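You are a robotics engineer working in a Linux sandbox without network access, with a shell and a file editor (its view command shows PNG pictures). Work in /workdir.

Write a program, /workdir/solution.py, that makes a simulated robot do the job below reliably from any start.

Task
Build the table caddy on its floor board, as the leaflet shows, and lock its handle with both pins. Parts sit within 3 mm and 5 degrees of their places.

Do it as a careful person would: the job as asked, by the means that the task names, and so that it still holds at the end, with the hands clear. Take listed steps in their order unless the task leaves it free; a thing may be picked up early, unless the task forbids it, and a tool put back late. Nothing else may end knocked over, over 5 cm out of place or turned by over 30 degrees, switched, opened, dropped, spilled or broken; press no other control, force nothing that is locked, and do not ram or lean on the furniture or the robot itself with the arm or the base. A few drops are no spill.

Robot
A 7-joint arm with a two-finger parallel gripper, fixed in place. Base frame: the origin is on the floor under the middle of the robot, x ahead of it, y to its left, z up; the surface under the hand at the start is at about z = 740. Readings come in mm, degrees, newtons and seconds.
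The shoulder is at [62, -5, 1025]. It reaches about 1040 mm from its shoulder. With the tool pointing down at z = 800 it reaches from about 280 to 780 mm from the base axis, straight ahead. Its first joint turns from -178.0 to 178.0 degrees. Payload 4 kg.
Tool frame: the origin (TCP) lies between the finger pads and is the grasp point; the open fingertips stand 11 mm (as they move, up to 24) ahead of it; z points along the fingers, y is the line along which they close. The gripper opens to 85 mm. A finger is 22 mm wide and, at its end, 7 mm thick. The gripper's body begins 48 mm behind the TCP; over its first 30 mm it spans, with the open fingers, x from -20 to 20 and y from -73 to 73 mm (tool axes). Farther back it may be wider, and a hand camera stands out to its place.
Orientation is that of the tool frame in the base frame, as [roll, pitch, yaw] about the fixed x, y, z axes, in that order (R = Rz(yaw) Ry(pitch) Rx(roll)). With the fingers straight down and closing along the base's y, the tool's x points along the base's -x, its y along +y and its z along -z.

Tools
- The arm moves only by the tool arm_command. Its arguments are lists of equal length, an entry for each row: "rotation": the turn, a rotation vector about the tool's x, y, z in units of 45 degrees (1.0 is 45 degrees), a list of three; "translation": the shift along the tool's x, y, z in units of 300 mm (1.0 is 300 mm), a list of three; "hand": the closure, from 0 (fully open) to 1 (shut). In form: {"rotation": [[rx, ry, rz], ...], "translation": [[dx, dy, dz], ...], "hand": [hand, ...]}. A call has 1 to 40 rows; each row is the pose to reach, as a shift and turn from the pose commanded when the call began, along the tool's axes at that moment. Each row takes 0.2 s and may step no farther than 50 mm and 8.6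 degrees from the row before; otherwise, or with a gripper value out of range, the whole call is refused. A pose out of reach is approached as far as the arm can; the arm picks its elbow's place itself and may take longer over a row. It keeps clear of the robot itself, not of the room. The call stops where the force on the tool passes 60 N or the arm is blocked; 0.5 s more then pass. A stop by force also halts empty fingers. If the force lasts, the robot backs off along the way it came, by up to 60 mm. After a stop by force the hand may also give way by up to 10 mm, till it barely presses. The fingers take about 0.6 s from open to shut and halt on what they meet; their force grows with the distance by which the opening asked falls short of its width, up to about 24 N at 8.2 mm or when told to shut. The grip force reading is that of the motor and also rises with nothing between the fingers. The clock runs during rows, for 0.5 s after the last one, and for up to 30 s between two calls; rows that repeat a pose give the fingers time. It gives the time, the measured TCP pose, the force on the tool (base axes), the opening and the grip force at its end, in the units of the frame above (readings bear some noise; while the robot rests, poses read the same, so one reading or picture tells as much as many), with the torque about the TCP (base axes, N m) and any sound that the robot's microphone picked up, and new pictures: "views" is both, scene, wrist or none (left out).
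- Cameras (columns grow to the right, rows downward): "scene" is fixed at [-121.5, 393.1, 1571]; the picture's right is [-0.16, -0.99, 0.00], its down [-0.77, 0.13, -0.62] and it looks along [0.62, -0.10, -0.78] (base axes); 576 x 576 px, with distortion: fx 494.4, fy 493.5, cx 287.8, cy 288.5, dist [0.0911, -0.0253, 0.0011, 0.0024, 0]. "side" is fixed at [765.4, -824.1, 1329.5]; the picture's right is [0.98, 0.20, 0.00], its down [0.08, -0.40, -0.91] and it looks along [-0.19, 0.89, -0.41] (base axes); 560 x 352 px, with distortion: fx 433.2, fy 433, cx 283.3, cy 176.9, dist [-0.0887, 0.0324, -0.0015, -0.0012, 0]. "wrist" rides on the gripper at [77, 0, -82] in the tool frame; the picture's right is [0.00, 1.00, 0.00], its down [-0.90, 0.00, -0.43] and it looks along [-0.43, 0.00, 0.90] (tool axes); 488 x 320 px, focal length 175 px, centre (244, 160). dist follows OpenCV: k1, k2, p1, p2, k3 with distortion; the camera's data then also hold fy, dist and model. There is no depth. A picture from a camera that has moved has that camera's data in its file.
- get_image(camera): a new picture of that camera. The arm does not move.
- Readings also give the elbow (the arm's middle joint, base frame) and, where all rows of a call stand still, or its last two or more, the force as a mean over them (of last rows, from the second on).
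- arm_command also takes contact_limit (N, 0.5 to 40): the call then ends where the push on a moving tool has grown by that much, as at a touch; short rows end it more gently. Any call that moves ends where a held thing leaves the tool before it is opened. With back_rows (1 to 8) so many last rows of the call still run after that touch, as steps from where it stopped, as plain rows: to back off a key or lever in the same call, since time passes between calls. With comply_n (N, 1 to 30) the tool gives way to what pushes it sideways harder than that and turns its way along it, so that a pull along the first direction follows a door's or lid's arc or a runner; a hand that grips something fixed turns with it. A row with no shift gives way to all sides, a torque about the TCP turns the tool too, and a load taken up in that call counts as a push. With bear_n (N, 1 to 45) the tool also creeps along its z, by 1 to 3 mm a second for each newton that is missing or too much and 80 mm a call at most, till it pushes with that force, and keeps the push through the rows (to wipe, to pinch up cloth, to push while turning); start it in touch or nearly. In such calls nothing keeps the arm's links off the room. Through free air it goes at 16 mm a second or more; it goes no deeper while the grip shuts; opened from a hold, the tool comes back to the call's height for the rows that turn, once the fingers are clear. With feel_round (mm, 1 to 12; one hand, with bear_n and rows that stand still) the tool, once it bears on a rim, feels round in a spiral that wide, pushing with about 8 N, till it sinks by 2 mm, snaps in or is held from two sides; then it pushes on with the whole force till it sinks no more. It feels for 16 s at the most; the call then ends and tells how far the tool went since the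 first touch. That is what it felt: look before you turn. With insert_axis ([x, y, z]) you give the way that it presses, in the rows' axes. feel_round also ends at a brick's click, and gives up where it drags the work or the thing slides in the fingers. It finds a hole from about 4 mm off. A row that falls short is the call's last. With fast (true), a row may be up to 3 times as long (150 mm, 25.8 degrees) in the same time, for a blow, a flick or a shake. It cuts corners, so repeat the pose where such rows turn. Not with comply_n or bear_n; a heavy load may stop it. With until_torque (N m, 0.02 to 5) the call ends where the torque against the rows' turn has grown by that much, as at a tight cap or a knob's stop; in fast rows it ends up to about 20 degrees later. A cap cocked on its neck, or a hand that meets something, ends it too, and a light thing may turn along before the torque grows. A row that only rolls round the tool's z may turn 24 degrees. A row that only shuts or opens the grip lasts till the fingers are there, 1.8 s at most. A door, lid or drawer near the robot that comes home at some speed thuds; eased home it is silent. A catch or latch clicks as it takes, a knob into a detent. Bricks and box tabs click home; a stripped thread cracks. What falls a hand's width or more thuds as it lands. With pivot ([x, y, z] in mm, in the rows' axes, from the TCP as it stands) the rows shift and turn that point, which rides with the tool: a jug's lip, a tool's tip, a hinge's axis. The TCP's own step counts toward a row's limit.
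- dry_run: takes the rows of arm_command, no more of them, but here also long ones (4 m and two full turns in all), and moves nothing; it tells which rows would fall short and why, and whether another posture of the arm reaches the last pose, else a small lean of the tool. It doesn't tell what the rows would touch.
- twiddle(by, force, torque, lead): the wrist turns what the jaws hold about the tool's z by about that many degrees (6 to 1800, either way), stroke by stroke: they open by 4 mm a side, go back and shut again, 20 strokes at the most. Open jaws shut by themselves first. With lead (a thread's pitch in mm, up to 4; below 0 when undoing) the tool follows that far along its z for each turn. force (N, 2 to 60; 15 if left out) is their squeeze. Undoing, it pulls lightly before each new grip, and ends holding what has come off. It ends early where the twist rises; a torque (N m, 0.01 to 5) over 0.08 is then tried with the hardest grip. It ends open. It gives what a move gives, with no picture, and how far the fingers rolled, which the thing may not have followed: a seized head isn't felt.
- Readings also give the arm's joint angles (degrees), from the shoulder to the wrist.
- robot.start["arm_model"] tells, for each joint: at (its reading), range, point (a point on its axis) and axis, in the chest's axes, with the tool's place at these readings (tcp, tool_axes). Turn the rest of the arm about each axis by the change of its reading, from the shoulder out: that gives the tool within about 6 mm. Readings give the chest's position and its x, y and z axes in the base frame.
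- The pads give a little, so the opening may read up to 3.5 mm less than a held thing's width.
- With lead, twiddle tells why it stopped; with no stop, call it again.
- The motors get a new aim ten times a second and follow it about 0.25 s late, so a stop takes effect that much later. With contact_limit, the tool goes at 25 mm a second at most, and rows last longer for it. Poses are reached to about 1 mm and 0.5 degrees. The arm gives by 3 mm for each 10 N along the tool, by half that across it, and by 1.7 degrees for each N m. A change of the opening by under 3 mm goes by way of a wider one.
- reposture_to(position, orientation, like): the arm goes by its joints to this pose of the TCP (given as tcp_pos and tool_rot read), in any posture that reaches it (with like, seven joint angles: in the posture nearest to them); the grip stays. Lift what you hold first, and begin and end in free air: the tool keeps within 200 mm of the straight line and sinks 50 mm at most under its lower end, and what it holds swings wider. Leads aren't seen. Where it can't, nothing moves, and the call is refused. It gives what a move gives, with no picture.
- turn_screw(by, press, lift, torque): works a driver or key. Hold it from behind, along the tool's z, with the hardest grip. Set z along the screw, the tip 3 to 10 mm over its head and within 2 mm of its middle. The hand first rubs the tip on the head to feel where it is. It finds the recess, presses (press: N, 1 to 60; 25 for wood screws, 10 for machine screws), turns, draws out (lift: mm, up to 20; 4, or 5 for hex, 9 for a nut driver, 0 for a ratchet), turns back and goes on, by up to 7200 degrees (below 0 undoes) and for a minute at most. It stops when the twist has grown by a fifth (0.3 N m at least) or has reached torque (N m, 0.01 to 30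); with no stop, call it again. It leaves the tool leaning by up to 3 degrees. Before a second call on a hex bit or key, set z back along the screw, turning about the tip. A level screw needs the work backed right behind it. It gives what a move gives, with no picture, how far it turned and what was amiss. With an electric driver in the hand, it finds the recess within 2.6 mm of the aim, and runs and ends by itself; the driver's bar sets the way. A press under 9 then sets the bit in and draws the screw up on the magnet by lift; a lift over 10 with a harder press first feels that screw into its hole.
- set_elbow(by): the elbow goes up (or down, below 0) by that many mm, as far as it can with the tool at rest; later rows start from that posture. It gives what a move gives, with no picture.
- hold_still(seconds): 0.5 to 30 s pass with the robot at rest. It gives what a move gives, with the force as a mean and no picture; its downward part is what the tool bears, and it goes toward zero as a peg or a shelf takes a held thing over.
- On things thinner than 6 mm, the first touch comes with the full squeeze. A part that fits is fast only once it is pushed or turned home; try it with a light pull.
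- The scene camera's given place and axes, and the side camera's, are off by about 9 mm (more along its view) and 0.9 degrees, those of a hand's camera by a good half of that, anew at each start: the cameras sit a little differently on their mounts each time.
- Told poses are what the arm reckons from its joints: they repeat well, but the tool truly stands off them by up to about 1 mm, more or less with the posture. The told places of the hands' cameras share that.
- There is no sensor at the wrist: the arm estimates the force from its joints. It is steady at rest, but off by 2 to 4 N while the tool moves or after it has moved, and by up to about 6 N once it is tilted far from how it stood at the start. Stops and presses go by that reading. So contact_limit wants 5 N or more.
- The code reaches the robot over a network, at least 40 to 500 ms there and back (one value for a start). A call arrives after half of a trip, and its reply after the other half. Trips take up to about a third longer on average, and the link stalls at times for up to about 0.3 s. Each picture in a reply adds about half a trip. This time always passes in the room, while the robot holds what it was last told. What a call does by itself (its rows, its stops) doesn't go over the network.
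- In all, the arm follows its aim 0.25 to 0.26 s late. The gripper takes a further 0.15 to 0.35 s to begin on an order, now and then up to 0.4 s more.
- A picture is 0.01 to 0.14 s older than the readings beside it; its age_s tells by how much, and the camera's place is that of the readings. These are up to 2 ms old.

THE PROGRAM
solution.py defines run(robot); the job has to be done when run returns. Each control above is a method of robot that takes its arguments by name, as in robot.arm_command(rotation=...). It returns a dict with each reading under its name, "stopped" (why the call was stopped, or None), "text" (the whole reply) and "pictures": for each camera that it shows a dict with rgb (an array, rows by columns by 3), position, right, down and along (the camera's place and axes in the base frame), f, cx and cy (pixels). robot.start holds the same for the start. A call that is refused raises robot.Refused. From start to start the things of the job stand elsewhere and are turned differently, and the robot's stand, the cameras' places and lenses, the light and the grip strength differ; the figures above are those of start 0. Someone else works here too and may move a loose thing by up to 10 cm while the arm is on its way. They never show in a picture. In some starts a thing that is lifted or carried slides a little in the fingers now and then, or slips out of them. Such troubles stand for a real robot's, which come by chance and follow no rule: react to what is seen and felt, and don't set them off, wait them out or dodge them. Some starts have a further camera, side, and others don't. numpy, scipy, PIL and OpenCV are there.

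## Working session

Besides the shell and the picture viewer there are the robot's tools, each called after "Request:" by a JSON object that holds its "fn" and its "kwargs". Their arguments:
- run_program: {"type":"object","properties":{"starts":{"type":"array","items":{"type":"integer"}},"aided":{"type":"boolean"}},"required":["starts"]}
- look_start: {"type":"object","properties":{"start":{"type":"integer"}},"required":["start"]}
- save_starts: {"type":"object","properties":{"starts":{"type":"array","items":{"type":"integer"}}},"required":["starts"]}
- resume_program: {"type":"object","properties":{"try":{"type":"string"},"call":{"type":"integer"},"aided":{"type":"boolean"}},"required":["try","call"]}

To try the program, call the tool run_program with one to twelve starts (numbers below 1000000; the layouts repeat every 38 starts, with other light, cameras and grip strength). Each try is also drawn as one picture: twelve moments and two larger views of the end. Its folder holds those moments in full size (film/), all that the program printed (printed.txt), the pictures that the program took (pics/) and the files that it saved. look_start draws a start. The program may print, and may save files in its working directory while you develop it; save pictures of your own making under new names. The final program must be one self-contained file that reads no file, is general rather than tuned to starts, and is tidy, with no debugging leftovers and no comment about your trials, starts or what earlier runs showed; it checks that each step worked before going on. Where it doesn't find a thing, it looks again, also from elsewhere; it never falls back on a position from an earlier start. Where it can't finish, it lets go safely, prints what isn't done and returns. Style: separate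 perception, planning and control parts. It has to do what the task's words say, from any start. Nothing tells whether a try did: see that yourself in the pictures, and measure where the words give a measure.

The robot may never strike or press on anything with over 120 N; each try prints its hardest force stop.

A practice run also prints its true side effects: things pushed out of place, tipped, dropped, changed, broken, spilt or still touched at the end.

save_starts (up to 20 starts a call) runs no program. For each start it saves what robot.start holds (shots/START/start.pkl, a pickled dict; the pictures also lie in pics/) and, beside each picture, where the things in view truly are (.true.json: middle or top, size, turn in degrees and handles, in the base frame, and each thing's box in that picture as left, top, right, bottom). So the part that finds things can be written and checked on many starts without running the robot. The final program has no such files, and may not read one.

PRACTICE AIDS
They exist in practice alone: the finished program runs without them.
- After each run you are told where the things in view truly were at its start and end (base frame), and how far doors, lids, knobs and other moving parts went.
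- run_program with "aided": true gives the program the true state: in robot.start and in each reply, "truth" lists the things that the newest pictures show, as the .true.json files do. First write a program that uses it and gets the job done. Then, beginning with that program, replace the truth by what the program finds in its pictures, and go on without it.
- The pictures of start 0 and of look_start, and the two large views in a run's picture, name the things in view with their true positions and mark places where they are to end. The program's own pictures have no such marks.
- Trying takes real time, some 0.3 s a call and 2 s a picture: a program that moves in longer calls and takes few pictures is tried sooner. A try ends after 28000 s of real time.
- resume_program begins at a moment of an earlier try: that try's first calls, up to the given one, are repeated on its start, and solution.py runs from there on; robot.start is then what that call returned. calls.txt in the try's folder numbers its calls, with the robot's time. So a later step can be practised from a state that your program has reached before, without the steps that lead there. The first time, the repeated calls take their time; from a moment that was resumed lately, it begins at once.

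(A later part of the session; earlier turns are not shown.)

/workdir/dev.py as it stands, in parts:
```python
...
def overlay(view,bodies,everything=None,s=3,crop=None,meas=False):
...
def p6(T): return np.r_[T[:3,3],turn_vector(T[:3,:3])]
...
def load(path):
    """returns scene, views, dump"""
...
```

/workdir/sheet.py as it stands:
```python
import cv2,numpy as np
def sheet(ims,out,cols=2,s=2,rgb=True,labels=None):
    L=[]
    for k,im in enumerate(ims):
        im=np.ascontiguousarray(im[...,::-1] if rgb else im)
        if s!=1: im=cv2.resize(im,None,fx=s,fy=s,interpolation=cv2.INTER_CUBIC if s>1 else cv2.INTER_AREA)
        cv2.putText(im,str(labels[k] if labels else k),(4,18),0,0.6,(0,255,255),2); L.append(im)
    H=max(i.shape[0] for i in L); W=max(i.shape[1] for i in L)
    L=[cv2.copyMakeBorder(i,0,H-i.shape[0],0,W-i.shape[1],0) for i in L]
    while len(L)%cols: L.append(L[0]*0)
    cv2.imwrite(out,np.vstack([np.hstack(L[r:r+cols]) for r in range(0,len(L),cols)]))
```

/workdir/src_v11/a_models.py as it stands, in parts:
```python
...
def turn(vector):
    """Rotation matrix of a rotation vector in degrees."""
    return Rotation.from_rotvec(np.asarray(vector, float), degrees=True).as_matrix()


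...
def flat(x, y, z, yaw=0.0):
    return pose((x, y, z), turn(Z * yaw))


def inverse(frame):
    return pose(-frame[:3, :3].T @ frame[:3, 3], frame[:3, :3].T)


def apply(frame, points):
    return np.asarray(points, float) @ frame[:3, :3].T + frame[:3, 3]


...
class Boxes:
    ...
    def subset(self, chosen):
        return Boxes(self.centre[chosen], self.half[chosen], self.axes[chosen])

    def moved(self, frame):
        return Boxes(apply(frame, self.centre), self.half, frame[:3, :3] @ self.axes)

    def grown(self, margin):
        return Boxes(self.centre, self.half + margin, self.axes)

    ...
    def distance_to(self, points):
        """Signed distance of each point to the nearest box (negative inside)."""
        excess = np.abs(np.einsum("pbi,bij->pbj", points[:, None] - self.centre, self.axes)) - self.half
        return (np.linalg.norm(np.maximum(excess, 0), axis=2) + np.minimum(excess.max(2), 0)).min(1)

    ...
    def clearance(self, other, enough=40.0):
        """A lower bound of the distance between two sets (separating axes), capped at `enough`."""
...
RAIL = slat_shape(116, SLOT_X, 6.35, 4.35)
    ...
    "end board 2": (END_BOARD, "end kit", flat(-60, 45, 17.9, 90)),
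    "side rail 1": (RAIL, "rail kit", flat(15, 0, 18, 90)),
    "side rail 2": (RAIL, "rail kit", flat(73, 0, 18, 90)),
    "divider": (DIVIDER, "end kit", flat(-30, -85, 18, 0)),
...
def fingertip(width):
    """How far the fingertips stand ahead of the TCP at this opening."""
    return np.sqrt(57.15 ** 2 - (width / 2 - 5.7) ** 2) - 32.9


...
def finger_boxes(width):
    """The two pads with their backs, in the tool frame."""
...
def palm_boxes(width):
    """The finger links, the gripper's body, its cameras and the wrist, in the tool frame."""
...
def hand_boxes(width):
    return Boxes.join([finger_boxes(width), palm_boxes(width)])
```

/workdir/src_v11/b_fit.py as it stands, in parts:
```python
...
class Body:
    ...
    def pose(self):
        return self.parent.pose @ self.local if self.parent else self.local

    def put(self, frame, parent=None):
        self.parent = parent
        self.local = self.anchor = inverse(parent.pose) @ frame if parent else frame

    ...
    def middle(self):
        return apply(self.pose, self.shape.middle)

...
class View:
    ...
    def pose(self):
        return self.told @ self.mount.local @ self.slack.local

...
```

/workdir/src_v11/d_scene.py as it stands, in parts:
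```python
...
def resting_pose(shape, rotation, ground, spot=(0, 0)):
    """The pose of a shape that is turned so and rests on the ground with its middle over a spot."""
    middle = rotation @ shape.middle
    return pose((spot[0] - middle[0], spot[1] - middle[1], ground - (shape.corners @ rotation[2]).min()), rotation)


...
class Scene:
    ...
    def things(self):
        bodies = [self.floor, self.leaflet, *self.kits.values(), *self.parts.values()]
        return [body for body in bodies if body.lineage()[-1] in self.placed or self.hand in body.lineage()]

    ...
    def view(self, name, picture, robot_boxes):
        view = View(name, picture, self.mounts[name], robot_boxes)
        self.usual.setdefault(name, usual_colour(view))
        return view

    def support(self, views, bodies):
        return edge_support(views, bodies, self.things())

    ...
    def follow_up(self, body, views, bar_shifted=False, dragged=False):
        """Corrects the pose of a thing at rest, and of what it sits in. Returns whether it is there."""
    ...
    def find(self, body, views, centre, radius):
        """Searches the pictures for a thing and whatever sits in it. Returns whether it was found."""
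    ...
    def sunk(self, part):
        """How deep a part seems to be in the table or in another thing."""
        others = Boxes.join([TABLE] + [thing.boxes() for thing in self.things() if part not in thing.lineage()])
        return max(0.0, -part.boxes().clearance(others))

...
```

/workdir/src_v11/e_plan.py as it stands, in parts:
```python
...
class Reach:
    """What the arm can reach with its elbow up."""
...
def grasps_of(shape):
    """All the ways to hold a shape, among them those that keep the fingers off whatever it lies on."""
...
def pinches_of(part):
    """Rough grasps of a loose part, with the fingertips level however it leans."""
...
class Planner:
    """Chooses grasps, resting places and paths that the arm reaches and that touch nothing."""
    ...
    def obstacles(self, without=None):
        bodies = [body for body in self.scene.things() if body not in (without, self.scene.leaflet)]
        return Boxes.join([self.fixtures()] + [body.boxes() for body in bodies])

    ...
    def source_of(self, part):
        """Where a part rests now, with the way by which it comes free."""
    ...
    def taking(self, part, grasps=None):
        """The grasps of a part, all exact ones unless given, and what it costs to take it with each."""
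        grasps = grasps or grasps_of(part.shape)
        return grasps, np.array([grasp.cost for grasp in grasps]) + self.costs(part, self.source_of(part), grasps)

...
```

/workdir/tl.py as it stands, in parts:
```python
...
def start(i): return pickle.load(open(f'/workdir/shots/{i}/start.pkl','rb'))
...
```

```bash
cd /workdir && cat src/e_plan.py
```

```text
# ======================================================================================
# Planning
# ======================================================================================

POINTING_DOWN = turn(X * 180)
FINGER_ROOMS = (10.0, 6.0, 3.5, 2.0)     # on each side of a part before the fingers close, the widest that fits
# How a part can stand on a narrow side with nothing round it: its turn about y, and the cost of that risk.
NARROW_STANDS = {END_BOARD: (110.3, 1.0), RAIL: (90, 2.0), DIVIDER: (90, 0.8), BAR: (90, 1.0)}
LEAST_ROOM = 0.35
SAG = 25.0                          # allowed for under a carried part, in case it slides
EMPTY_STEP, LOADED_STEP = 38.0, 28.0     # the longest shift of a row through free air
PALM_ROOM = Boxes.span((-28, 28), (-24, 24), (-70, -40))
CADDY_MARKS = np.array(list(itertools.product(np.linspace(-110, 110, 7), (-56, 56), (0, 50))))


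class Reach:
    """What the arm can reach with its elbow up."""

    def __init__(self, start):
        model = start["arm_model"]
        points = np.array(model["point"]) + start["chest position"]
        self.shoulder = np.append(points[0, :2], points[1, 2])
        self.upper_arm = np.linalg.norm(points[3] - points[1])
        self.forearm = np.linalg.norm(points[5] - points[3])
        self.length = self.upper_arm + self.forearm - 15
        self.hand = np.linalg.norm(np.add(model["tcp"], start["chest position"]) - points[5])

    def joints(self, tools):
        """Places of the wrist and the elbow for an array of tool poses."""
        wrist = tools[:, :3, 3] - self.hand * tools[:, :3, 2]
        length = np.linalg.norm(wrist - self.shoulder, axis=1, keepdims=True)
        outward = (wrist - self.shoulder) / length
        along = (self.upper_arm ** 2 - self.forearm ** 2 + length ** 2) / (2 * length)
        rise = np.sqrt(np.maximum(self.upper_arm ** 2 - along ** 2, 0))
        return wrist, self.shoulder + along * outward + rise * unit(Z - outward * outward[:, 2:])

    def posture(self, tools):
        """For each tool pose, the room left to the arm's limits (mm; a degree counts 3) and the last joint's angle."""
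        wrist, elbow = self.joints(tools)
        fingers, forearm, offset = tools[:, :3, 2], unit(wrist - elbow), wrist - self.shoulder
        hinge = unit(np.cross(forearm, fingers))
        bend = np.degrees(np.arccos(np.clip(np.sum(forearm * fingers, axis=1), -1, 1)))
        twist = np.degrees(np.arccos(np.clip(np.sum(hinge * unit(np.cross(Z, offset)), axis=1), -1, 1)))
        roll = np.degrees(np.arctan2(np.sum(tools[:, :3, 0] * hinge, axis=1),
                                     np.sum(tools[:, :3, 0] * np.cross(fingers, hinge), axis=1)))
        length = np.linalg.norm(offset, axis=1)
        room = np.min([self.length - length, length - 300, 3 * (112 - bend), 3 * (bend - 18),
                       3 * (135 - twist), np.linalg.norm(offset[:, :2], axis=1) - 230], axis=0)
        return room, roll

    def judge(self, tools):
        """The same, with the last joint's limit counted in."""
        room, roll = self.posture(tools)
        return np.minimum(room, 3 * (166 - np.abs(roll))), roll

    def follows(self, start, path, roll=None):
        """Whether the arm can follow a path from a pose at which its last joint stands at `roll`."""
        rooms, rolls = self.posture(np.concatenate([start[None], path]))
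        rolls = np.unwrap(rolls, period=360)
        if roll is not None:
            rolls += 360 * round((roll - rolls[0]) / 360)
        return (np.abs(rolls).max() <= max(168, abs(rolls[0]) + 1, abs(rolls[-1]) + 1) and abs(rolls[-1]) <= 180
                and rooms.min() >= min(-6, rooms[0] - 3, rooms[-1] - 3))

    def forearm_boxes(self, tools):
        return Boxes.join(Boxes.beam(wrist, elbow, Z, 55, 65, 45) for wrist, elbow in zip(*self.joints(tools)))

    def azimuth(self, point):
        return bearing(point[:2] - self.shoulder[:2])

    def polar(self, radius, azimuth, z):
        return np.append(self.shoulder[:2], z) + turn(Z * azimuth) @ X * radius


class Grasp:
    """A pose of the tool in a part's frame, with the part's width there and how poor a hold it is.

    In a rough grasp the pads meet edges, not faces, so the part may turn as they close.
    """

    def __init__(self, shape, tool, width, cost=0.0, rough=False):
        self.tool, self.width, self.cost, self.rough = tool, width, cost, rough
        between = np.linspace(-40, fingertip(width), 30)[:, None, None] * Z + np.array([-14, 0, 14])[:, None] * X
        between = between.reshape(-1, 3)
        deepest = between[shape.boxes.distance_to(apply(tool, between)) < 1.5, 2].min(initial=10)
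        self.standoff = max(42.0, fingertip(width) - deepest + 14)    # how far back the fingertips are clear of it

    def holds(self, width):
        """Whether shut fingers that stand this far apart have the part."""
        return width > 3 if self.rough else abs(width - self.width) < 2.3


# Where a shape can be held: closing axis, width, points between the pads, how far the fingertips pass them, cost.
GRIP_SITES = {
    END_BOARD: [(Y, 12, [(0, 0, 134), (0, 0, 112)], 16, 0.0), (X, 40, [(0, 0, 136)], 13, 0.4)],
    RAIL: [(Y, 8, [(x, 0, 5) for x in (-38, -20, 20, 38)], 13, 0.0),
           (Y, 8, [(x, 0, 9) for x in (-22, 22)], 7, 0.3), (Z, 36, [(x, 0, 0) for x in (-60, -22, 22, 60)], 10, 0.4)],
    DIVIDER: [(Y, 8, [(x, 0, 7) for x in (-22, 0, 22)], 10, 0.0), (Z, 36, [(x, 0, 0) for x in (-20, 0, 20)], 10, 0.4)],
    BAR: [(axis, 16, [(x, 0, 0) for x in (-75, -56, -38, -22, 22, 38, 56, 75)], 10, 0.0) for axis in (Y, Z)],
    PIN: [(X, 15.8, [(0, y, 19) for y in (0, -8.5, 8.5, -11, 11)], 14, 0.0), (X, 15.8, [(0, 0, 23)], 3, 1.5),
          (Y, 7.8, [(0, 0, 19)], 13, 0.3), (Y, 7.8, [(0, 0, 23)], 3, 1.8)],
}


@functools.cache
def grasps_of(shape):
    """All the ways to hold a shape, among them those that keep the fingers off whatever it lies on."""
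    volume = shape.boxes.half.prod(1)
    balance = volume @ shape.boxes.centre / volume.sum()
    weight = 8 * volume.sum() * 6e-6
    grasps = []
    for axis, width, points, depth, site_cost in GRIP_SITES[shape]:
        tip, fingers, palm = fingertip(width), finger_boxes(width + 1), palm_boxes(width)
        pad = np.stack(np.meshgrid(np.arange(-10, 11, 2), [0], tip - np.arange(1, 37, 2)), axis=-1).reshape(-1, 3)
        for point, angle in itertools.product(points, np.arange(0, 360, 7.5 if shape is END_BOARD else 15)):
            approach = turn(axis * angle) @ np.roll(axis, 1)
            deep = pose(point + approach * (depth - tip), np.column_stack([np.cross(axis, approach), axis, approach]))
            tools = [deep]
            for ground in (side * np.roll(axis, step) for step in (1, 2) for side in (1, -1)):
                excess = (apply(deep, fingers.corners()) @ ground).max() - (shape.corners @ ground).max() + 1.2
                if excess > 0 and ground @ approach > -0.01:
                    tools.append(shifted(deep, -excess * ground))
            for tool in tools:
                touching = np.all([shape.boxes.distance_to(apply(tool, pad + side * (width / 2 - 0.4) * Y)) < 0.01
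                                   for side in (-1, 1)], axis=0)
                if touching.sum() < 14 or fingers.moved(tool).clearance(shape.boxes) < 0.2:
                    continue
                contact = apply(tool, pad[touching])
                radius = np.linalg.norm(contact - contact.mean(0), axis=1).mean()
                lever = np.linalg.norm(contact.mean(0) - balance)
                cost = site_cost + 12 / touching.sum() + weight * lever / radius / 25
                for hand in (tool, tool @ flat(0, 0, 0, 180)):
                    if Boxes.join([palm, PALM_ROOM]).moved(hand).clearance(shape.boxes) > 0.5:
                        grasps.append(Grasp(shape, hand, width, cost))
    return grasps


def pinches_of(part):
    """Rough grasps of a loose part, with the fingertips level however it leans."""
    shape, frame = part.shape, part.pose
    skin = np.linspace(shape.edges[:, 0], shape.edges[:, 1], 60).reshape(-1, 3)
    across, grasps = unit(np.cross(Z + 0.01 * X, frame[:3, :3] @ shape.long_axis)), []
    for closing, tilt in itertools.product((across, np.cross(across, Z)), (0, 15, -15, 30, -30, 45, -45)):
        approach = turn(closing * tilt) @ -Z
        axes = inverse(frame) @ pose(part.middle(), np.column_stack([np.cross(closing, approach), closing, approach]))
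        points = apply(inverse(axes), skin)
        for site in np.arange(-80, 81, 8):
            band = points[np.abs(points[:, 0] - site) < 10]
            if len(band) == 0 or abs(band[:, 0].mean() - site) > 7 or not 7 < np.ptp(band[:, 1]) < 64:
                continue
            left, right = band[:, 1].min(), band[:, 1].max()
            contact = max(band[np.abs(band[:, 1] - side) < 0.5, 2].min() for side in (left, right))
            width = round(right - left)
            for depth, yaw in itertools.product((3.5, 6, 11), (0, 180)):
                tool = axes @ flat(site, (left + right) / 2, contact + depth - fingertip(width), yaw)
                if hand_boxes(width + 3).moved(tool).clearance(shape.boxes) > 0.2:
                    grasps.append(Grasp(shape, tool, width, abs(site) / 60 + 6 / depth, rough=True))
    return grasps


class Station:
    """A place where a part can rest, and the straight way by which it gets there or leaves.

    `depth` of the way's `run` lies inside a socket. The part starts on it tipped by the rotation vector `lean`.
    """

    def __init__(self, local, parent=None, way_in=-Z, depth=0.0, run=None, cost=0.0, lean=(0, 0, 0)):
        self.local, self.parent, self.cost = local, parent, cost
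        self.local_way, self.depth, self.lean = way_in, depth, lean
        self.run = depth + 22 if run is None else run

    @property
    def frame(self):
        return self.parent.pose if self.parent else np.eye(4)

    @property
    def pose(self):
        return self.frame @ self.local

    @property
    def way_in(self):
        return self.frame[:3, :3] @ self.local_way

    def short_of(self, distance):
        tipped = turn(np.multiply(self.lean, np.clip((distance - 6) / 10, 0, 1)))
        return self.frame @ pose(self.local[:3, 3] - distance * tipped @ self.local_way, tipped @ self.local[:3, :3])

    def twins(self, shape):
        return [Station(self.local @ twin, self.parent, self.local_way, self.depth, self.run, self.cost, self.lean)
                for twin in shape.twins]


def tool_coordinates(tool):
    """Position, swing away from pointing down, and turn about the vertical: six numbers that blend well."""
    axis = np.cross(-Z, tool[:3, 2])
    swing = unit(axis) * np.degrees(np.arctan2(np.linalg.norm(axis), -tool[2, 2]))
    return np.array([*tool[:3, 3], *swing[:2], bearing(turn(-swing) @ tool[:3, 0])])


def tool_poses(coordinates):
    """The tool poses for rows of these six numbers."""
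    coordinates = np.asarray(coordinates)
    tools = np.tile(np.eye(4), (len(coordinates), 1, 1))
    tools[:, :3, 3] = coordinates[:, :3]
    tools[:, :3, :3] = turn(coordinates[:, 3:] * (1, 1, 0)) @ turn(coordinates[:, 3:] * Z) @ POINTING_DOWN
    return tools


def smooth_path(waypoints, step, turn_step=7.5):
    """Tool poses, one for each row, through waypoints in tool coordinates, eased at the ends and corners.

    `step` is the longest shift of a row: one number, or one for each leg.
    """
    waypoints = np.array(waypoints)
    legs = np.diff(waypoints, axis=0)
    rows = np.maximum(np.linalg.norm(legs[:, :3], axis=1) / step,
                      (np.linalg.norm(legs[:, 3:5], axis=1) + np.abs(legs[:, 5])) / turn_step)
    stamps = np.append(0, np.cumsum(rows + 1e-6))
    times = np.linspace(0, stamps[-1], int(np.ceil(stamps[-1])) + 1)
    samples = np.column_stack([np.interp(times, stamps, column) for column in waypoints.T])
    padded = np.vstack([samples[:1], samples, samples[-1:], samples[-1:]])
    return tool_poses((padded[:-2] + padded[1:-1] + padded[2:]) / 3)


def keeps_clear(boxes, sag, start, path, obstacles, margin):
    """Whether boxes that ride on the tool, `sag` lower, pass the obstacles. The margin shrinks toward the ends."""
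    def clearance(tool):
        return boxes.moved(shifted(tool, -sag * Z)).clearance(obstacles, margin + 2)

    ends = [(end, clearance(end) - 1.5) for end in (start, path[-1])]
    for tool in path[np.argsort(np.abs(np.arange(len(path)) - len(path) / 2))]:
        needed = min(margin, *(room + (margin + 2) * np.linalg.norm((tool - end)[:3, 3] * (0.006, 0.006, 0.001))
                               for end, room in ends))
        if clearance(tool) < needed:
            return False
    return True


class Planner:
    """Chooses grasps, resting places and paths that the arm reaches and that touch nothing."""

    def __init__(self, scene, reach, eye):
        self.scene, self.reach, self.eye = scene, reach, eye    # `eye` is the scene camera's place
        self.failures = []          # tool poses at which a move has gone wrong
        self.laid_down = set()      # parts whose last move was from a pinch to a free spot

    def fixtures(self):
        """The table and, once the leaflet is found, that and the furniture round it."""
        leaflet = self.scene.leaflet
        if leaflet not in self.scene.placed:
            return TABLE
        return Boxes.join([TABLE, leaflet.boxes().grown(10), SURROUNDINGS.moved(leaflet.pose)])

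    def obstacles(self, without=None):
        bodies = [body for body in self.scene.things() if body not in (without, self.scene.leaflet)]
        return Boxes.join([self.fixtures()] + [body.boxes() for body in bodies])

    def arm_room(self, tool):
        """How far the arm is from its limits and the forearm from the things in the room, in mm."""
        forearm = self.reach.forearm_boxes(tool[None])
        return min(self.reach.judge(tool[None])[0][0], forearm.clearance(self.obstacles()) + 25)

    def hand_room(self, tools, width, obstacles):
        """How well the hand clears the obstacles at these poses: 0 is not at all, 1 is enough, 3 is amply."""
        room = np.inf
        for boxes, enough in ((finger_boxes(width), 0.7), (palm_boxes(width), 5.0)):
            if room > LEAST_ROOM:
                swept = Boxes.join(boxes.moved(tool) for tool in tools)
                room = min(room, swept.clearance(obstacles, 3 * enough) / enough)
        return room

    def opening(self, tool, grasp, obstacles):
        """The opening with which the fingers can come to a grasp or leave it, and the room that they have then."""
        tools = [tool @ pose(-distance * Z) for distance in np.linspace(0, grasp.standoff, 4)]
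        for rank, side in enumerate(FINGER_ROOMS):
            room = self.hand_room(tools, grasp.width + 2 * side, obstacles)
            if room > 1:
                break
        return grasp.width + 2 * side, min(room, (3, 2, 1.3, 0.8)[rank])

    def robot_boxes(self, tool, width):
        arm = Boxes.beam(self.reach.shoulder, self.reach.joints(tool[None])[1][0], Z, 55, 55, 45)
< truncated lines 283-296 >
...       obstacles, holds = self.obstacles(part), np.array([grasp.tool for grasp in grasps])
        way = np.array([station.short_of(d) for d in np.linspace(0, station.run, 2 + int(station.run / 20))])
        tools, away, back = way[0] @ holds, way[-1] @ holds, way[0] @ holds
        back[:, :3, 3] -= np.array([[grasp.standoff] for grasp in grasps]) * tools[:, :3, 2]
        margins, rolls = zip(*(self.reach.judge(t) for t in (tools, away, back)))
        margin = np.where(np.ptp(rolls, axis=0) < 90, np.min(np.add(margins, [[0], [0], [5]]), axis=0), -np.inf)
        tilt = np.degrees(np.arccos(np.clip(-tools[:, 2, 2], -1, 1)))
        failed = sum((np.abs(tools - tool)[:, :3] * (60, 60, 60, 1)).max((1, 2)) < 12 for tool in self.failures)
        extra = station.cost + tilt / 60 + 1.5 * np.maximum(0, 1 - margin / 45) ** 2 + 0.5 * failed ** 2
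        costs = np.full(len(grasps), np.inf)
        for i in np.nonzero((margin > -5) & (tilt < 93) & (failed < 3))[0]:
            room = self.hand_room(way @ holds[i], grasps[i].width, obstacles)
            if room > LEAST_ROOM:
                room = min(room, self.opening(tools[i], grasps[i], obstacles)[1])
            if room > LEAST_ROOM and self.reach.forearm_boxes(np.array([tools[i], away[i]])).clearance(obstacles) > 15:
                blind = obstacles.hide((away[i] @ HAND_CAMERA)[:3, 3], station.pose[None, :3, 3] + Z)[0]
                costs[i] = extra[i] + 0.15 * (3 - room) + 4 * max(0, 1 - room) + 0.4 * blind
                if station.parent is self.scene.floor:
                    costs[i] += self.blindness(away[i], grasps[i].width)
        return costs

    def cheapest(self, part, grasps, so_far, stations):
        """The best (cost, grasp, station), given what each grasp has cost so far."""
        usable = np.nonzero(np.isfinite(so_far))[0]
        best = (np.inf, None, None)
        for station in stations if len(usable) else []:
            costs = so_far[usable] + self.costs(part, station, [grasps[i] for i in usable])
            if costs.min() < best[0]:
                best = (costs.min(), grasps[usable[costs.argmin()]], station)
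        return best

    def source_of(self, part):
        """Where a part rests now, with the way by which it comes free."""
        if part.parent is None:
            return self.way_out(part)
        if part.shape is BAR:
            return Station(part.pose, run=0)
        return Station(part.pose, depth=SEAT_DEPTH[part.shape] if self.scene.floor in part.lineage() else
                       max(HOLDER_DEPTH[part.shape], STAND_DEPTH))

    def way_out(self, part):
        """A loose part's station: it is lifted straight, or first drawn out from under whatever would catch it."""
        frame = shifted(part.pose, (min(self.scene.sunk(part), 3) + 0.7) * Z)    # it may be measured a little too deep
        boxes, obstacles = part.shape.boxes.moved(frame), self.obstacles(part)
        heading = bearing(frame[:3, :3] @ part.shape.long_axis)
        ways = [(22.0, Z)] + [(run, unit(turn(Z * (heading + yaw)) @ X + 0.2 * Z))
                              for run in (15.0, 30.0, 50.0, 80.0) for yaw in (0, 180, 90, 270, 45, 135, 225, 315)]

        def catch(run, way):
            steps = [way * length for length in np.arange(4, run, 4)]
            steps += [way * run + rise * Z for rise in range(0, 40, 4)]
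            return -Boxes.join(boxes.moved(pose(step)) for step in steps).clearance(obstacles, 2)

        allowed = max(-boxes.clearance(obstacles), 0) + 1.5
        run, way = next((choice for choice in ways if catch(*choice) < allowed), ways[0])
        return Station(frame, way_in=-way, run=run)

    def taking(self, part, grasps=None):
        """The grasps of a part, all exact ones unless given, and what it costs to take it with each."""
        grasps = grasps or grasps_of(part.shape)
        return grasps, np.array([grasp.cost for grasp in grasps]) + self.costs(part, self.source_of(part), grasps)

    def next_move(self, parts, goals, grasp=None):
        """The (part, grasp, station) that fills the hardest of the goals, or else leads toward one by way of a rest.

        A goal is a list of stations that serve alike; `grasp` is given for a part that is in the hand already.
        Returns None if there is no such move.
        """
        askew = [part for part in parts if part.shape is PIN and part.parent is None and not is_level(part.pose)]
        if askew:       # too small for its lean to be measured well, so it is laid flat first
            _, pinch, station = self.into_the_open(askew[0])
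            if pinch:
                return askew[0], pinch, station
        ways = [(part, [grasp], np.zeros(1)) if grasp else (part, *self.taking(part)) for part in parts]
        goals = [[twin for station in goal for twin in station.twins(parts[0].shape)] for goal in goals]
        table = [[(*self.cheapest(*way, goal), way[0]) for way in ways] for goal in goals]
        pairings = [[row[i] for row, i in zip(table, order)] for order in itertools.permutations(range(len(ways)))]
        pairing = min(pairings, key=lambda moves: sum(min(move[0], 50) for move in moves))

        def options():
            yield sorted(pairing, key=lambda move: -move[0])
            yield sorted(sum(table, []), key=lambda move: move[0])
            yield ((*self.by_way_of_rest(*way, sum(goals, [])), way[0]) for way in ways)
            yield ((*self.into_the_open(part), part) for part in parts if part.parent is None)

        return next(((part, grasp, station) for moves in options() for _, grasp, station, part in moves if grasp), None)

    def into_the_open(self, part):
        """The best way to pinch an awkwardly lying part and bring it to a free spot.

        If that has been done and has not helped, the part is set down aslant, so that it comes to lie on its face.
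        """
        rotation = part.pose[:3, :3]
        hinge = unit((rotation @ part.shape.long_axis + 0.01 * rotation[:, 0]) * (1, 1, 0))
        rotations = [turn(hinge * lean) @ rotation for lean in ((30, -30) if part in self.laid_down else (0,))]
        return self.cheapest(part, *self.taking(part, pinches_of(part)), self.open_places(part, rotations))

    def by_way_of_rest(self, part, grasps, so_far, goals):
        """The best first move to a resting place from which one or two more grasps bring a part to a goal."""
        rests, every = self.rests(part), grasps_of(part.shape)
        if not rests:
            return np.inf, None, None
        holding = np.array([grasp.cost for grasp in every]) + 3
        at_rest = np.array([self.costs(part, rest, every) for rest in rests])
        finish = holding + np.min([self.costs(part, goal, every) for goal in goals], axis=0)
        once = (at_rest + finish).min(1)
        twice = (at_rest + holding + (at_rest + once[:, None]).min(0)).min(1)
        for rest, onward in zip(rests, np.minimum(once, twice)):
            rest.cost += onward
        return self.cheapest(part, grasps, so_far, [rest for rest in rests if np.isfinite(rest.cost)])

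    def free_spots(self, part, count):
        """Places on the table, among the things on it, that have most room around them."""
        things = [body for body in self.scene.things() if body is not part]
        outline = cv2.convexHull(Boxes.join(body.boxes() for body in things).corners()[:, :2].astype(np.float32))
        grid = np.array([self.reach.polar(radius, azimuth, TABLE_Z + 5) for radius in range(380, 640, 30)
                         for azimuth in range(-90, 135, 3)])
        grid = grid[[cv2.pointPolygonTest(outline, tuple(spot[:2]), True) > 15 for spot in grid]]
        lying = Boxes.join(body.boxes() for body in things)
        standing = Boxes.join(body.boxes() for body in things if body.shape.wood != "board")
        room, ground = lying.distance_to(grid), np.full(len(grid), TABLE_Z)
        for kit in self.scene.kits.values():
            inside = (kit.shape.high[:2] - np.abs(apply(inverse(kit.pose), grid)[:, :2])).min(1)
            holders = Boxes.join([standing, kit.boxes().subset(slice(1, None))])
            on_board = np.minimum(inside + 15, holders.distance_to(grid + 9 * Z))
            room, ground = np.where(inside > 15, on_board, room), np.where(inside > 15, kit.pose[2, 3], ground)
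        merit = np.minimum(room, 60) + 0.3 * np.minimum(standing.distance_to(grid + 60 * Z), 200)
        spots = []
        for _ in range(count):
            best = merit.argmax()
            spots.append((grid[best, :2], ground[best]))
            merit[np.linalg.norm(grid - grid[best], axis=1) < 110] = -np.inf
        return spots

    def open_places(self, part, rotations, cost=0.0):
        """Stations at free spots for a part that is turned in one of these ways, and then about the vertical."""
        others = Boxes.join(body.boxes() for body in self.scene.things() if body is not part)
        frames = [resting_pose(part.shape, turn(Z * yaw) @ rotation, ground, spot)
                  for spot, ground in self.free_spots(part, 3) for rotation in rotations for yaw in range(0, 360, 45)]
        return [Station(frame, cost=cost) for frame in frames
                if part.shape.boxes.moved(shifted(frame, 6 * Z)).clearance(others) > 5]

    def rests(self, part):
        """Places where a part can be put down to take it in another grasp."""
        shape = part.shape
        rotations = [rotation @ twin[:3, :3] for rotation in resting_turns(shape)[:2] for twin in shape.twins]
        by_upper_face = {tuple(np.round(rotation[2]) + 0): rotation for rotation in rotations}
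        stations = self.open_places(part, list(by_upper_face.values()))
        if shape in NARROW_STANDS:
            angle, risk = NARROW_STANDS[shape]
            stations += self.open_places(part, [turn(Y * angle), turn(Y * -angle)], risk)
        for kit, local, depth in self.scene.holders(shape):
            if self.scene.vacant(kit.pose @ local, part):
                stations += Station(local, kit, depth=depth, cost=0.3 + 0.3 * (depth < 15)).twins(shape)
        return stations

    def display(self, tool, width, part):
        """A tool pose a little over this one, turned so that the scene camera sees the held part from the side."""
        inward = unit((self.reach.shoulder - tool[:3, 3]) * (1, 1, 0))
        tools = np.array([pose(tool[:3, 3] + 70 * Z + way * inward, turn(Z * yaw) @ tool[:3, :3])
                          for way in (0, 60) for yaw in range(-90, 91, 15)])
        corners, merits = apply(self.scene.in_hand(part), part.shape.corners), []
        for shown in tools:
            facing = abs(shown[:3, 1] @ unit(self.eye - shown[:3, 3]))
            in_sight = np.mean(~self.robot_boxes(shown, width).hide(self.eye, apply(shown, corners)))
            merits.append(facing * in_sight - gap(shown, tool)[1] / 900 - (self.arm_room(shown) < 30))
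        return tools[np.argmax(merits)]

    def route(self, start, goal, width, part=None, roll=None):
        """A free path between two tool poses, with `part` in the hand if given; None if there is none.

        Wide margins go before plain ways.
        """
        obstacles, movers = self.obstacles(part), [(hand_boxes(width), 0.0)]
        if part:
            movers += [(part.shape.boxes.moved(self.scene.in_hand(part)), sag) for sag in (0.0, SAG)]

        @functools.cache
        def paths(winding):
            first, last, found = tool_coordinates(start), tool_coordinates(goal), []
            for waypoints in self.winding_ways(first, last) if winding else self.plain_ways(first, last, bool(part)):
                lengths = np.linalg.norm(np.diff(waypoints[:, :3], axis=0), axis=1)
                found.append(smooth_path(waypoints, np.clip(lengths / 4, 10, LOADED_STEP if part else EMPTY_STEP)))
            return [path for path in found if self.reach.follows(start, path, roll)]

        at_start = self.reach.forearm_boxes(start[None]).clearance(obstacles) - 1
        for (margin, count), winding in itertools.product(((20, 3), (6, 2), (0, 2)), (False, True)):
            for path in paths(winding):
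                clear = (keeps_clear(boxes, sag, start, path, obstacles, margin) for boxes, sag in movers[:count])
                forearm = self.reach.forearm_boxes(path[::2]).clearance(obstacles)
                if forearm > (margin / 2 if margin else min(at_start, 0)) and all(clear):
                    return path
        return None

    def corner(self, end, height, inward):
        """A waypoint over the end of a path; where the arm lacks room, the hand points outward to make up for it."""
        outward = unit(end[:2] - self.reach.shoulder[:2])
        choices = [np.r_[end[:2] - inward * outward, height, end[3:5] + lean * outward[::-1] * (1, -1), end[5]]
                   for lean in (0, 8, 16, 24, 32)]
        tools, fixtures = tool_poses(choices), self.fixtures()
        spare = self.reach.length - np.linalg.norm(self.reach.joints(tools)[0] - self.reach.shoulder, axis=1)
        fits = (length > 12 and self.reach.forearm_boxes(tool[None]).clearance(fixtures) > 12
                for tool, length in zip(tools, spare))
        return next(itertools.compress(choices, fits), choices[0])

    def plain_ways(self, first, last, loaded):
        """Waypoints between two tool poses: straight, or lifted and drawn in toward the robot; the lowest first.

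        A loaded hand goes rather up than toward the table's edge.
        """
        detours = [(0, 0), *itertools.product((25, 50, 80, 110, 140, 180, 220, 270, 320), (0, 50, 120))]
        for lift, inward in sorted(detours, key=lambda detour: detour[0] + (3.0 if loaded else 1.2) * detour[1]):
            height = max(min(first[2], last[2]) + lift, first[2], last[2])
            waypoints = np.array([first, *(self.corner(end, height, inward) for end in (first, last) if lift), last])
            for extra in (0, -360, 360):
                waypoints[len(waypoints) // 2:, 5] = first[5] + wrap(last[5] - first[5]) + extra
                yield waypoints

    def winding_ways(self, first, last):
        """Waypoints scattered about the straight way, the shortest way first."""
        random, ways = np.random.default_rng(0), []
        for extra in random.choice((0, 0, -360, 360), 600):
            last[5] = first[5] + wrap(last[5] - first[5]) + extra
            shares = np.sort(random.uniform(-0.3, 1.3, (2, 3)).clip(0, 1), axis=0)[:, [0, 0, 0, 1, 1, 2]]
            scatter = random.normal(size=(2, 6)) * (80, 80, 0, 6, 6, 0) * random.uniform(0.3, 1.5)
            vias = first + shares * (last - first) + scatter
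            vias[:, 2] += random.uniform(0, 200) + random.uniform(0, 40, 2)
            if self.reach.posture(tool_poses(vias))[0].min() > 0:
                ways.append(np.array([first, *vias, last]))
        return sorted(ways, key=lambda way: np.linalg.norm(np.diff(way, axis=0), axis=1).sum())[:200]
```

```bash
cd /workdir && ls runs/040_start607/*.pkl | sed -n 12,22p; ls runs/039_start607/pics | sort -n | awk -F_ '$1>160 && $1<186' | grep png | tr '\n' ' '; cat runs/039_start607/pics/175_scene.json; sed -n 1,40p src/b_fit.py; sed -n 280,300p src/e_plan.py; cat tl.py; ls shots | tr '\n' ' '
```

```text
runs/040_start607/d086_hold.pkl
runs/040_start607/d086_up.pkl
runs/040_start607/d096_up.pkl
runs/040_start607/d101_up.pkl
runs/040_start607/d112_hold.pkl
runs/040_start607/d112_up.pkl
runs/040_start607/d116_hold.pkl
runs/040_start607/d116_up.pkl
runs/040_start607/d120_hold.pkl
runs/040_start607/d120_up.pkl
runs/040_start607/d124_hold.pkl
164_scene.png 165_wrist.png 166_side.png 169_scene.png 170_wrist.png 171_side.png 174_wrist.png 175_scene.png 178_wrist.png 179_scene.png 182_wrist.png 183_scene.png {"position": [383.3, -428.8, 1828.7], "right": [0.9941, -0.1082, 0.0], "down": [-0.0821, -0.7544, -0.6513], "along": [0.0705, 0.6474, -0.7588], "f": 754.4, "cx": 287.8, "cy": 288.5, "fy": 752.9, "dist": [0.0911, -0.0253, 0.0011, 0.0024, 0], "model": "radial", "age_s": 0.075}# ======================================================================================
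# Perception
# ======================================================================================

class Body:
    """A thing in the room. Its pose is kept relative to the thing that it sits in, if any."""

    def __init__(self, name, shape, local=None, parent=None):
        self.name, self.shape, self.parent = name, shape, parent
        self.local = np.eye(4) if local is None else local
        self.anchor = self.local        # where it was set down; its play in a socket is reckoned from there

    @property
    def pose(self):
        return self.parent.pose @ self.local if self.parent else self.local

    def put(self, frame, parent=None):
        self.parent = parent
        self.local = self.anchor = inverse(parent.pose) @ frame if parent else frame

    def boxes(self):
        return self.shape.boxes.moved(self.pose)

    def middle(self):
        return apply(self.pose, self.shape.middle)

    def lineage(self):
        return [self] + (self.parent.lineage() if self.parent else [])


class View:
    """A picture with its camera. `mount` is a Body whose pose corrects the camera's told place."""

    def __init__(self, name, picture, mount, robot_boxes):
        self.name, self.mount, self.robot_boxes = name, mount, robot_boxes
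        self.rgb = np.asarray(picture["rgb"])
        self.image = self.rgb.astype(np.float32)
        axes = np.column_stack([picture["right"], picture["down"], picture["along"]])
        self.told = pose(picture["position"], Rotation.from_matrix(axes).as_matrix())
        self.focal = np.array([picture["f"], picture.get("fy") or picture["f"]], float)

    def robot_boxes(self, tool, width):
        arm = Boxes.beam(self.reach.shoulder, self.reach.joints(tool[None])[1][0], Z, 55, 55, 45)
        return Boxes.join([hand_boxes(width).moved(tool), self.reach.forearm_boxes(tool[None]), arm])

    def blindness(self, tool, width):
        """The cost of how little of the caddy the cameras show with the tool at this pose."""
        points = apply(self.scene.floor.pose, CADDY_MARKS)
        local = apply(inverse(tool @ HAND_CAMERA), points)
        in_field = np.all(np.abs(local[:, :2]) < HAND_CAMERA_FIELD * local[:, 2:], axis=1)
        near = np.mean(in_field & (local[:, 0] > -0.1 * local[:, 2]))    # the fingers fill the rest of its picture
        far = np.mean(~self.robot_boxes(tool, width).hide(self.eye, points))
        return 0.3 * (near < 0.1) + 3 * max(0.0, 1 - (2 * near + far) / 0.4)

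    def costs(self, part, station, grasps):
        """What it costs to take or leave a part at a station with each grasp; infinite where it can't be done."""
        obstacles, holds = self.obstacles(part), np.array([grasp.tool for grasp in grasps])
        way = np.array([station.short_of(d) for d in np.linspace(0, station.run, 2 + int(station.run / 20))])
        tools, away, back = way[0] @ holds, way[-1] @ holds, way[0] @ holds
        back[:, :3, 3] -= np.array([[grasp.standoff] for grasp in grasps]) * tools[:, :3, 2]
        margins, rolls = zip(*(self.reach.judge(t) for t in (tools, away, back)))
import json,pickle,glob,numpy as np
def start(i): return pickle.load(open(f'/workdir/shots/{i}/start.pkl','rb'))
def truth(i):
    T={}
    for f in glob.glob(f'/workdir/shots/{i}/pics/*.true.json'):
        for t in json.load(open(f))['things']:
            T[(t['name'],tuple(t['centre']))]=t
    R={}
    for k in sorted(T): R.setdefault(k[0],[]).append(T[k])
    return R
0 1 10 11 12 13 14 15 16 17 18 19 2 20 21 210 22 23 24 25 26 27 28 29 3 30 31 32 33 34 35 36 37 4 5 6 7 8 9 
```

Request:
{"fn": "save_starts", "kwargs": {"starts": [607]}}

```text
shots/607: start.pkl, pics/000_scene.true.json, pics/000_wrist.true.json, pics/000_side.true.json
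```

```bash
cd /workdir && cat > rp.py <<'E'
from dev import *
import json
def pic_view(sc,run,n,name,width=30):
    j=json.load(open(f'runs/{run}/pics/{n:03d}_{name}.json')); j['rgb']=cv2.imread(f'runs/{run}/pics/{n:03d}_{name}.png')[...,::-1].copy()
    if name=='wrist':
        R=np.array([j['right'],j['down'],j['along']]).T
        C=np.array([[0,1,0],[-.9,0,-.43],[-.43,0,.9]]).T; C=C/np.linalg.norm(C,axis=0)
        T=Rotation.from_matrix(R@C.T).as_matrix(); sc.hand.local=pose(np.array(j['position'])-T@[77,0,-82],T)
    boxes=hand_boxes(width).grown(1.5).moved(sc.hand.pose)
    if name=='wrist':
        eye=np.array([j['position']],float); boxes=boxes.subset([boxes.subset(i).distance_to(eye)[0] > 8 for i in range(len(boxes.centre))])
    return sc.view(name,j,boxes)
E
cat > t72.py <<'E'
from rp import *
sc,views,d=load('runs/040_start607/d142_up.pkl')
for n,b in sc.B.items(): print(n,b.parent and b.parent.name,p6(b.local))
r1,r2=sc.parts['side rail 1'],sc.parts['side rail 2']
vs=[pic_view(sc,'039_start607',n,'wrist') for n in (174,178,182)]
r2.put(sc.floor.pose@flat(0,42,42),sc.floor)
print(r2.pose[:3,3])
r1.put(resting_pose(RAIL,turn(Z*51)@turn(X*90),747,(545,361))); sc.placed.add(r1)
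print(sc.follow_up(sc.floor,vs))
print(sc.find(r1,vs,r1.middle(),170),p6(r1.pose),r1.pose[:3,:3],sc.support(vs,[r1]),sc.sunk(r1))
_dump=dict(bodies={b.name:(b.local.copy(),b.parent.name if b.parent else None,b in sc.placed) for b in sc.B.values()})
d['state']['bodies']=_dump['bodies']; d['state']['anchors']={}
pickle.dump(d,open('v/s607.pkl','wb'))
sheet([overlay(v,[r1],sc.things(),s=3,crop='auto') for v in vs],'v/a607.png',cols=3,s=1)
E
export OMP_NUM_THREADS=1 OPENBLAS_NUM_THREADS=1; python t72.py
```

```text
hand None [ 504.    378.6   862.6  -155.94  -85.74   -5.23]
grip hand [-0.03 -0.04  0.02  0.02 -3.7  -0.03]
floor board None [481.05 421.76 755.76  -0.11  -0.03  58.1 ]
leaflet None [586.04 593.59 742.2    0.02   0.15 -50.58]
end kit None [202.03 688.99 748.88   0.     0.01 -52.2 ]
rail kit None [637.54 291.46 748.29  -0.01  -0.03 -44.81]
end board 1 floor board [-95.02  -0.11  -0.     0.03   0.04  90.  ]
end board 2 floor board [ 95.38   0.07   0.03  -0.05   0.01 -90.26]
side rail 1 floor board [ -0. -42.  42.   0.   0.   0.]
side rail 2 rail kit [73.06  0.07 18.07 -0.12 -0.14 89.9 ]
divider end kit [-30.04 -84.9   18.02   0.02   0.01  -0.05]
pin 1 end kit [ 69.88 -60.01  25.99  -0.42   0.65  90.29]
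pin 2 end kit [70.08 20.24 26.09  0.04 -0.26 89.69]
handle bar None [ 741.06  196.58  747.69    0.      0.09 -134.87]
[445.34 444.02 797.69]
True
True [544.66 362.28 751.08  69.72  35.23  42.57] [[ 0.62 -0.17  0.76]
 [ 0.78  0.17 -0.6 ]
 [-0.03  0.97  0.24]] (np.float64(0.8864646827781594), np.int64(455)) 0.3815534685084181
```

```bash
cd /workdir && cat > t73.py <<'E'
from dev import *
sc,views,d=load('v/s607.pkl')
st=start(607); pl=Planner(sc,Reach(st),np.array(st['pictures']['scene']['position']))
r1=sc.parts['side rail 1']
print(p6(inverse(sc.floor.pose)@r1.pose)); print(apply(inverse(sc.floor.pose)@r1.pose,[(x,y,z) for x in (-116,116) for y in (-4,4) for z in (-18,18)]))
src=pl.source_of(r1); print('src',src.run,src.way_in)
obs=pl.obstacles(r1)
for name,gs in (('exact',grasps_of(RAIL)),('pinch',pinches_of(r1))):
    g,c=pl.taking(r1,gs); print(name,len(g),np.isfinite(c).sum())
    rows=[]
    for x in g:
        tool=src.pose@x.tool
        if tool[2,2]>-0.6: continue
        w=x.width+4
        rows.append((min(finger_boxes(w).moved(tool).clearance(obs),palm_boxes(w).moved(tool).clearance(obs)/5*0.7),finger_boxes(w).moved(tool).clearance(obs),palm_boxes(w).moved(tool).clearance(obs),x.width,*apply(inverse(sc.floor.pose)@tool,Z*fingertip(x.width)),np.degrees(np.arccos(-tool[2,2]))))
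    rows.sort(reverse=True); print(np.array(rows[:8]))
E
python t73.py
```

```text
[-16.89 -86.03  -4.49  75.98  -2.9   -6.38]
[[-130.55  -56.83   -9.65]
 [-134.17  -91.58   -0.93]
 [-130.13  -54.93   -1.89]
 [-133.75  -89.67    6.83]
 [  99.96  -82.38  -15.81]
 [  96.34 -117.12   -7.1 ]
 [ 100.38  -80.48   -8.06]
 [  96.76 -115.22    0.66]]
src 22.0 [ 0.  0. -1.]
exact 438 0
[[  0.16   0.16  15.46  36.    45.25 -93.09  -5.76  19.31]
 [ -0.14   0.3   -1.02  36.    42.57 -93.33  -7.83  14.16]
 [ -0.59  -0.    -4.23  36.    47.76 -92.87  -3.83  31.4 ]
 [ -1.05   0.16  -7.51  36.    45.25 -93.09  -5.76  19.31]
 [ -1.52   0.3  -10.87  36.    42.57 -93.33  -7.83  14.16]
 [ -1.57   0.4  -11.2   36.    40.11 -92.52  -5.62  21.65]
 [ -1.57   0.4  -11.2   36.    40.11 -92.52  -5.62  21.65]
 [ -2.77   0.39 -19.78  36.    37.82 -91.76  -3.56  34.32]]
pinch 839 0
[[   2.06    2.06   31.43   37.   -123.25  -73.63    1.72   45.  ]
 [   2.06    2.06   26.01   37.   -123.25  -73.63    1.72   45.  ]
 [   0.27    0.27   23.52   37.    -34.38  -84.16   -1.88   30.  ]
 [   0.27    0.27   23.21   37.    -34.38  -84.16   -1.88   30.  ]
 [   0.22    0.22   23.6    37.    -43.37  -83.2    -1.55   30.  ]
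 [   0.22    0.22   23.6    37.    -43.37  -83.2    -1.55   30.  ]
 [   0.05    0.05    3.76   37.    -26.86  -84.89   -2.06   30.  ]
 [   0.05    0.05    3.76   37.    -26.86  -84.89   -2.06   30.  ]]
```

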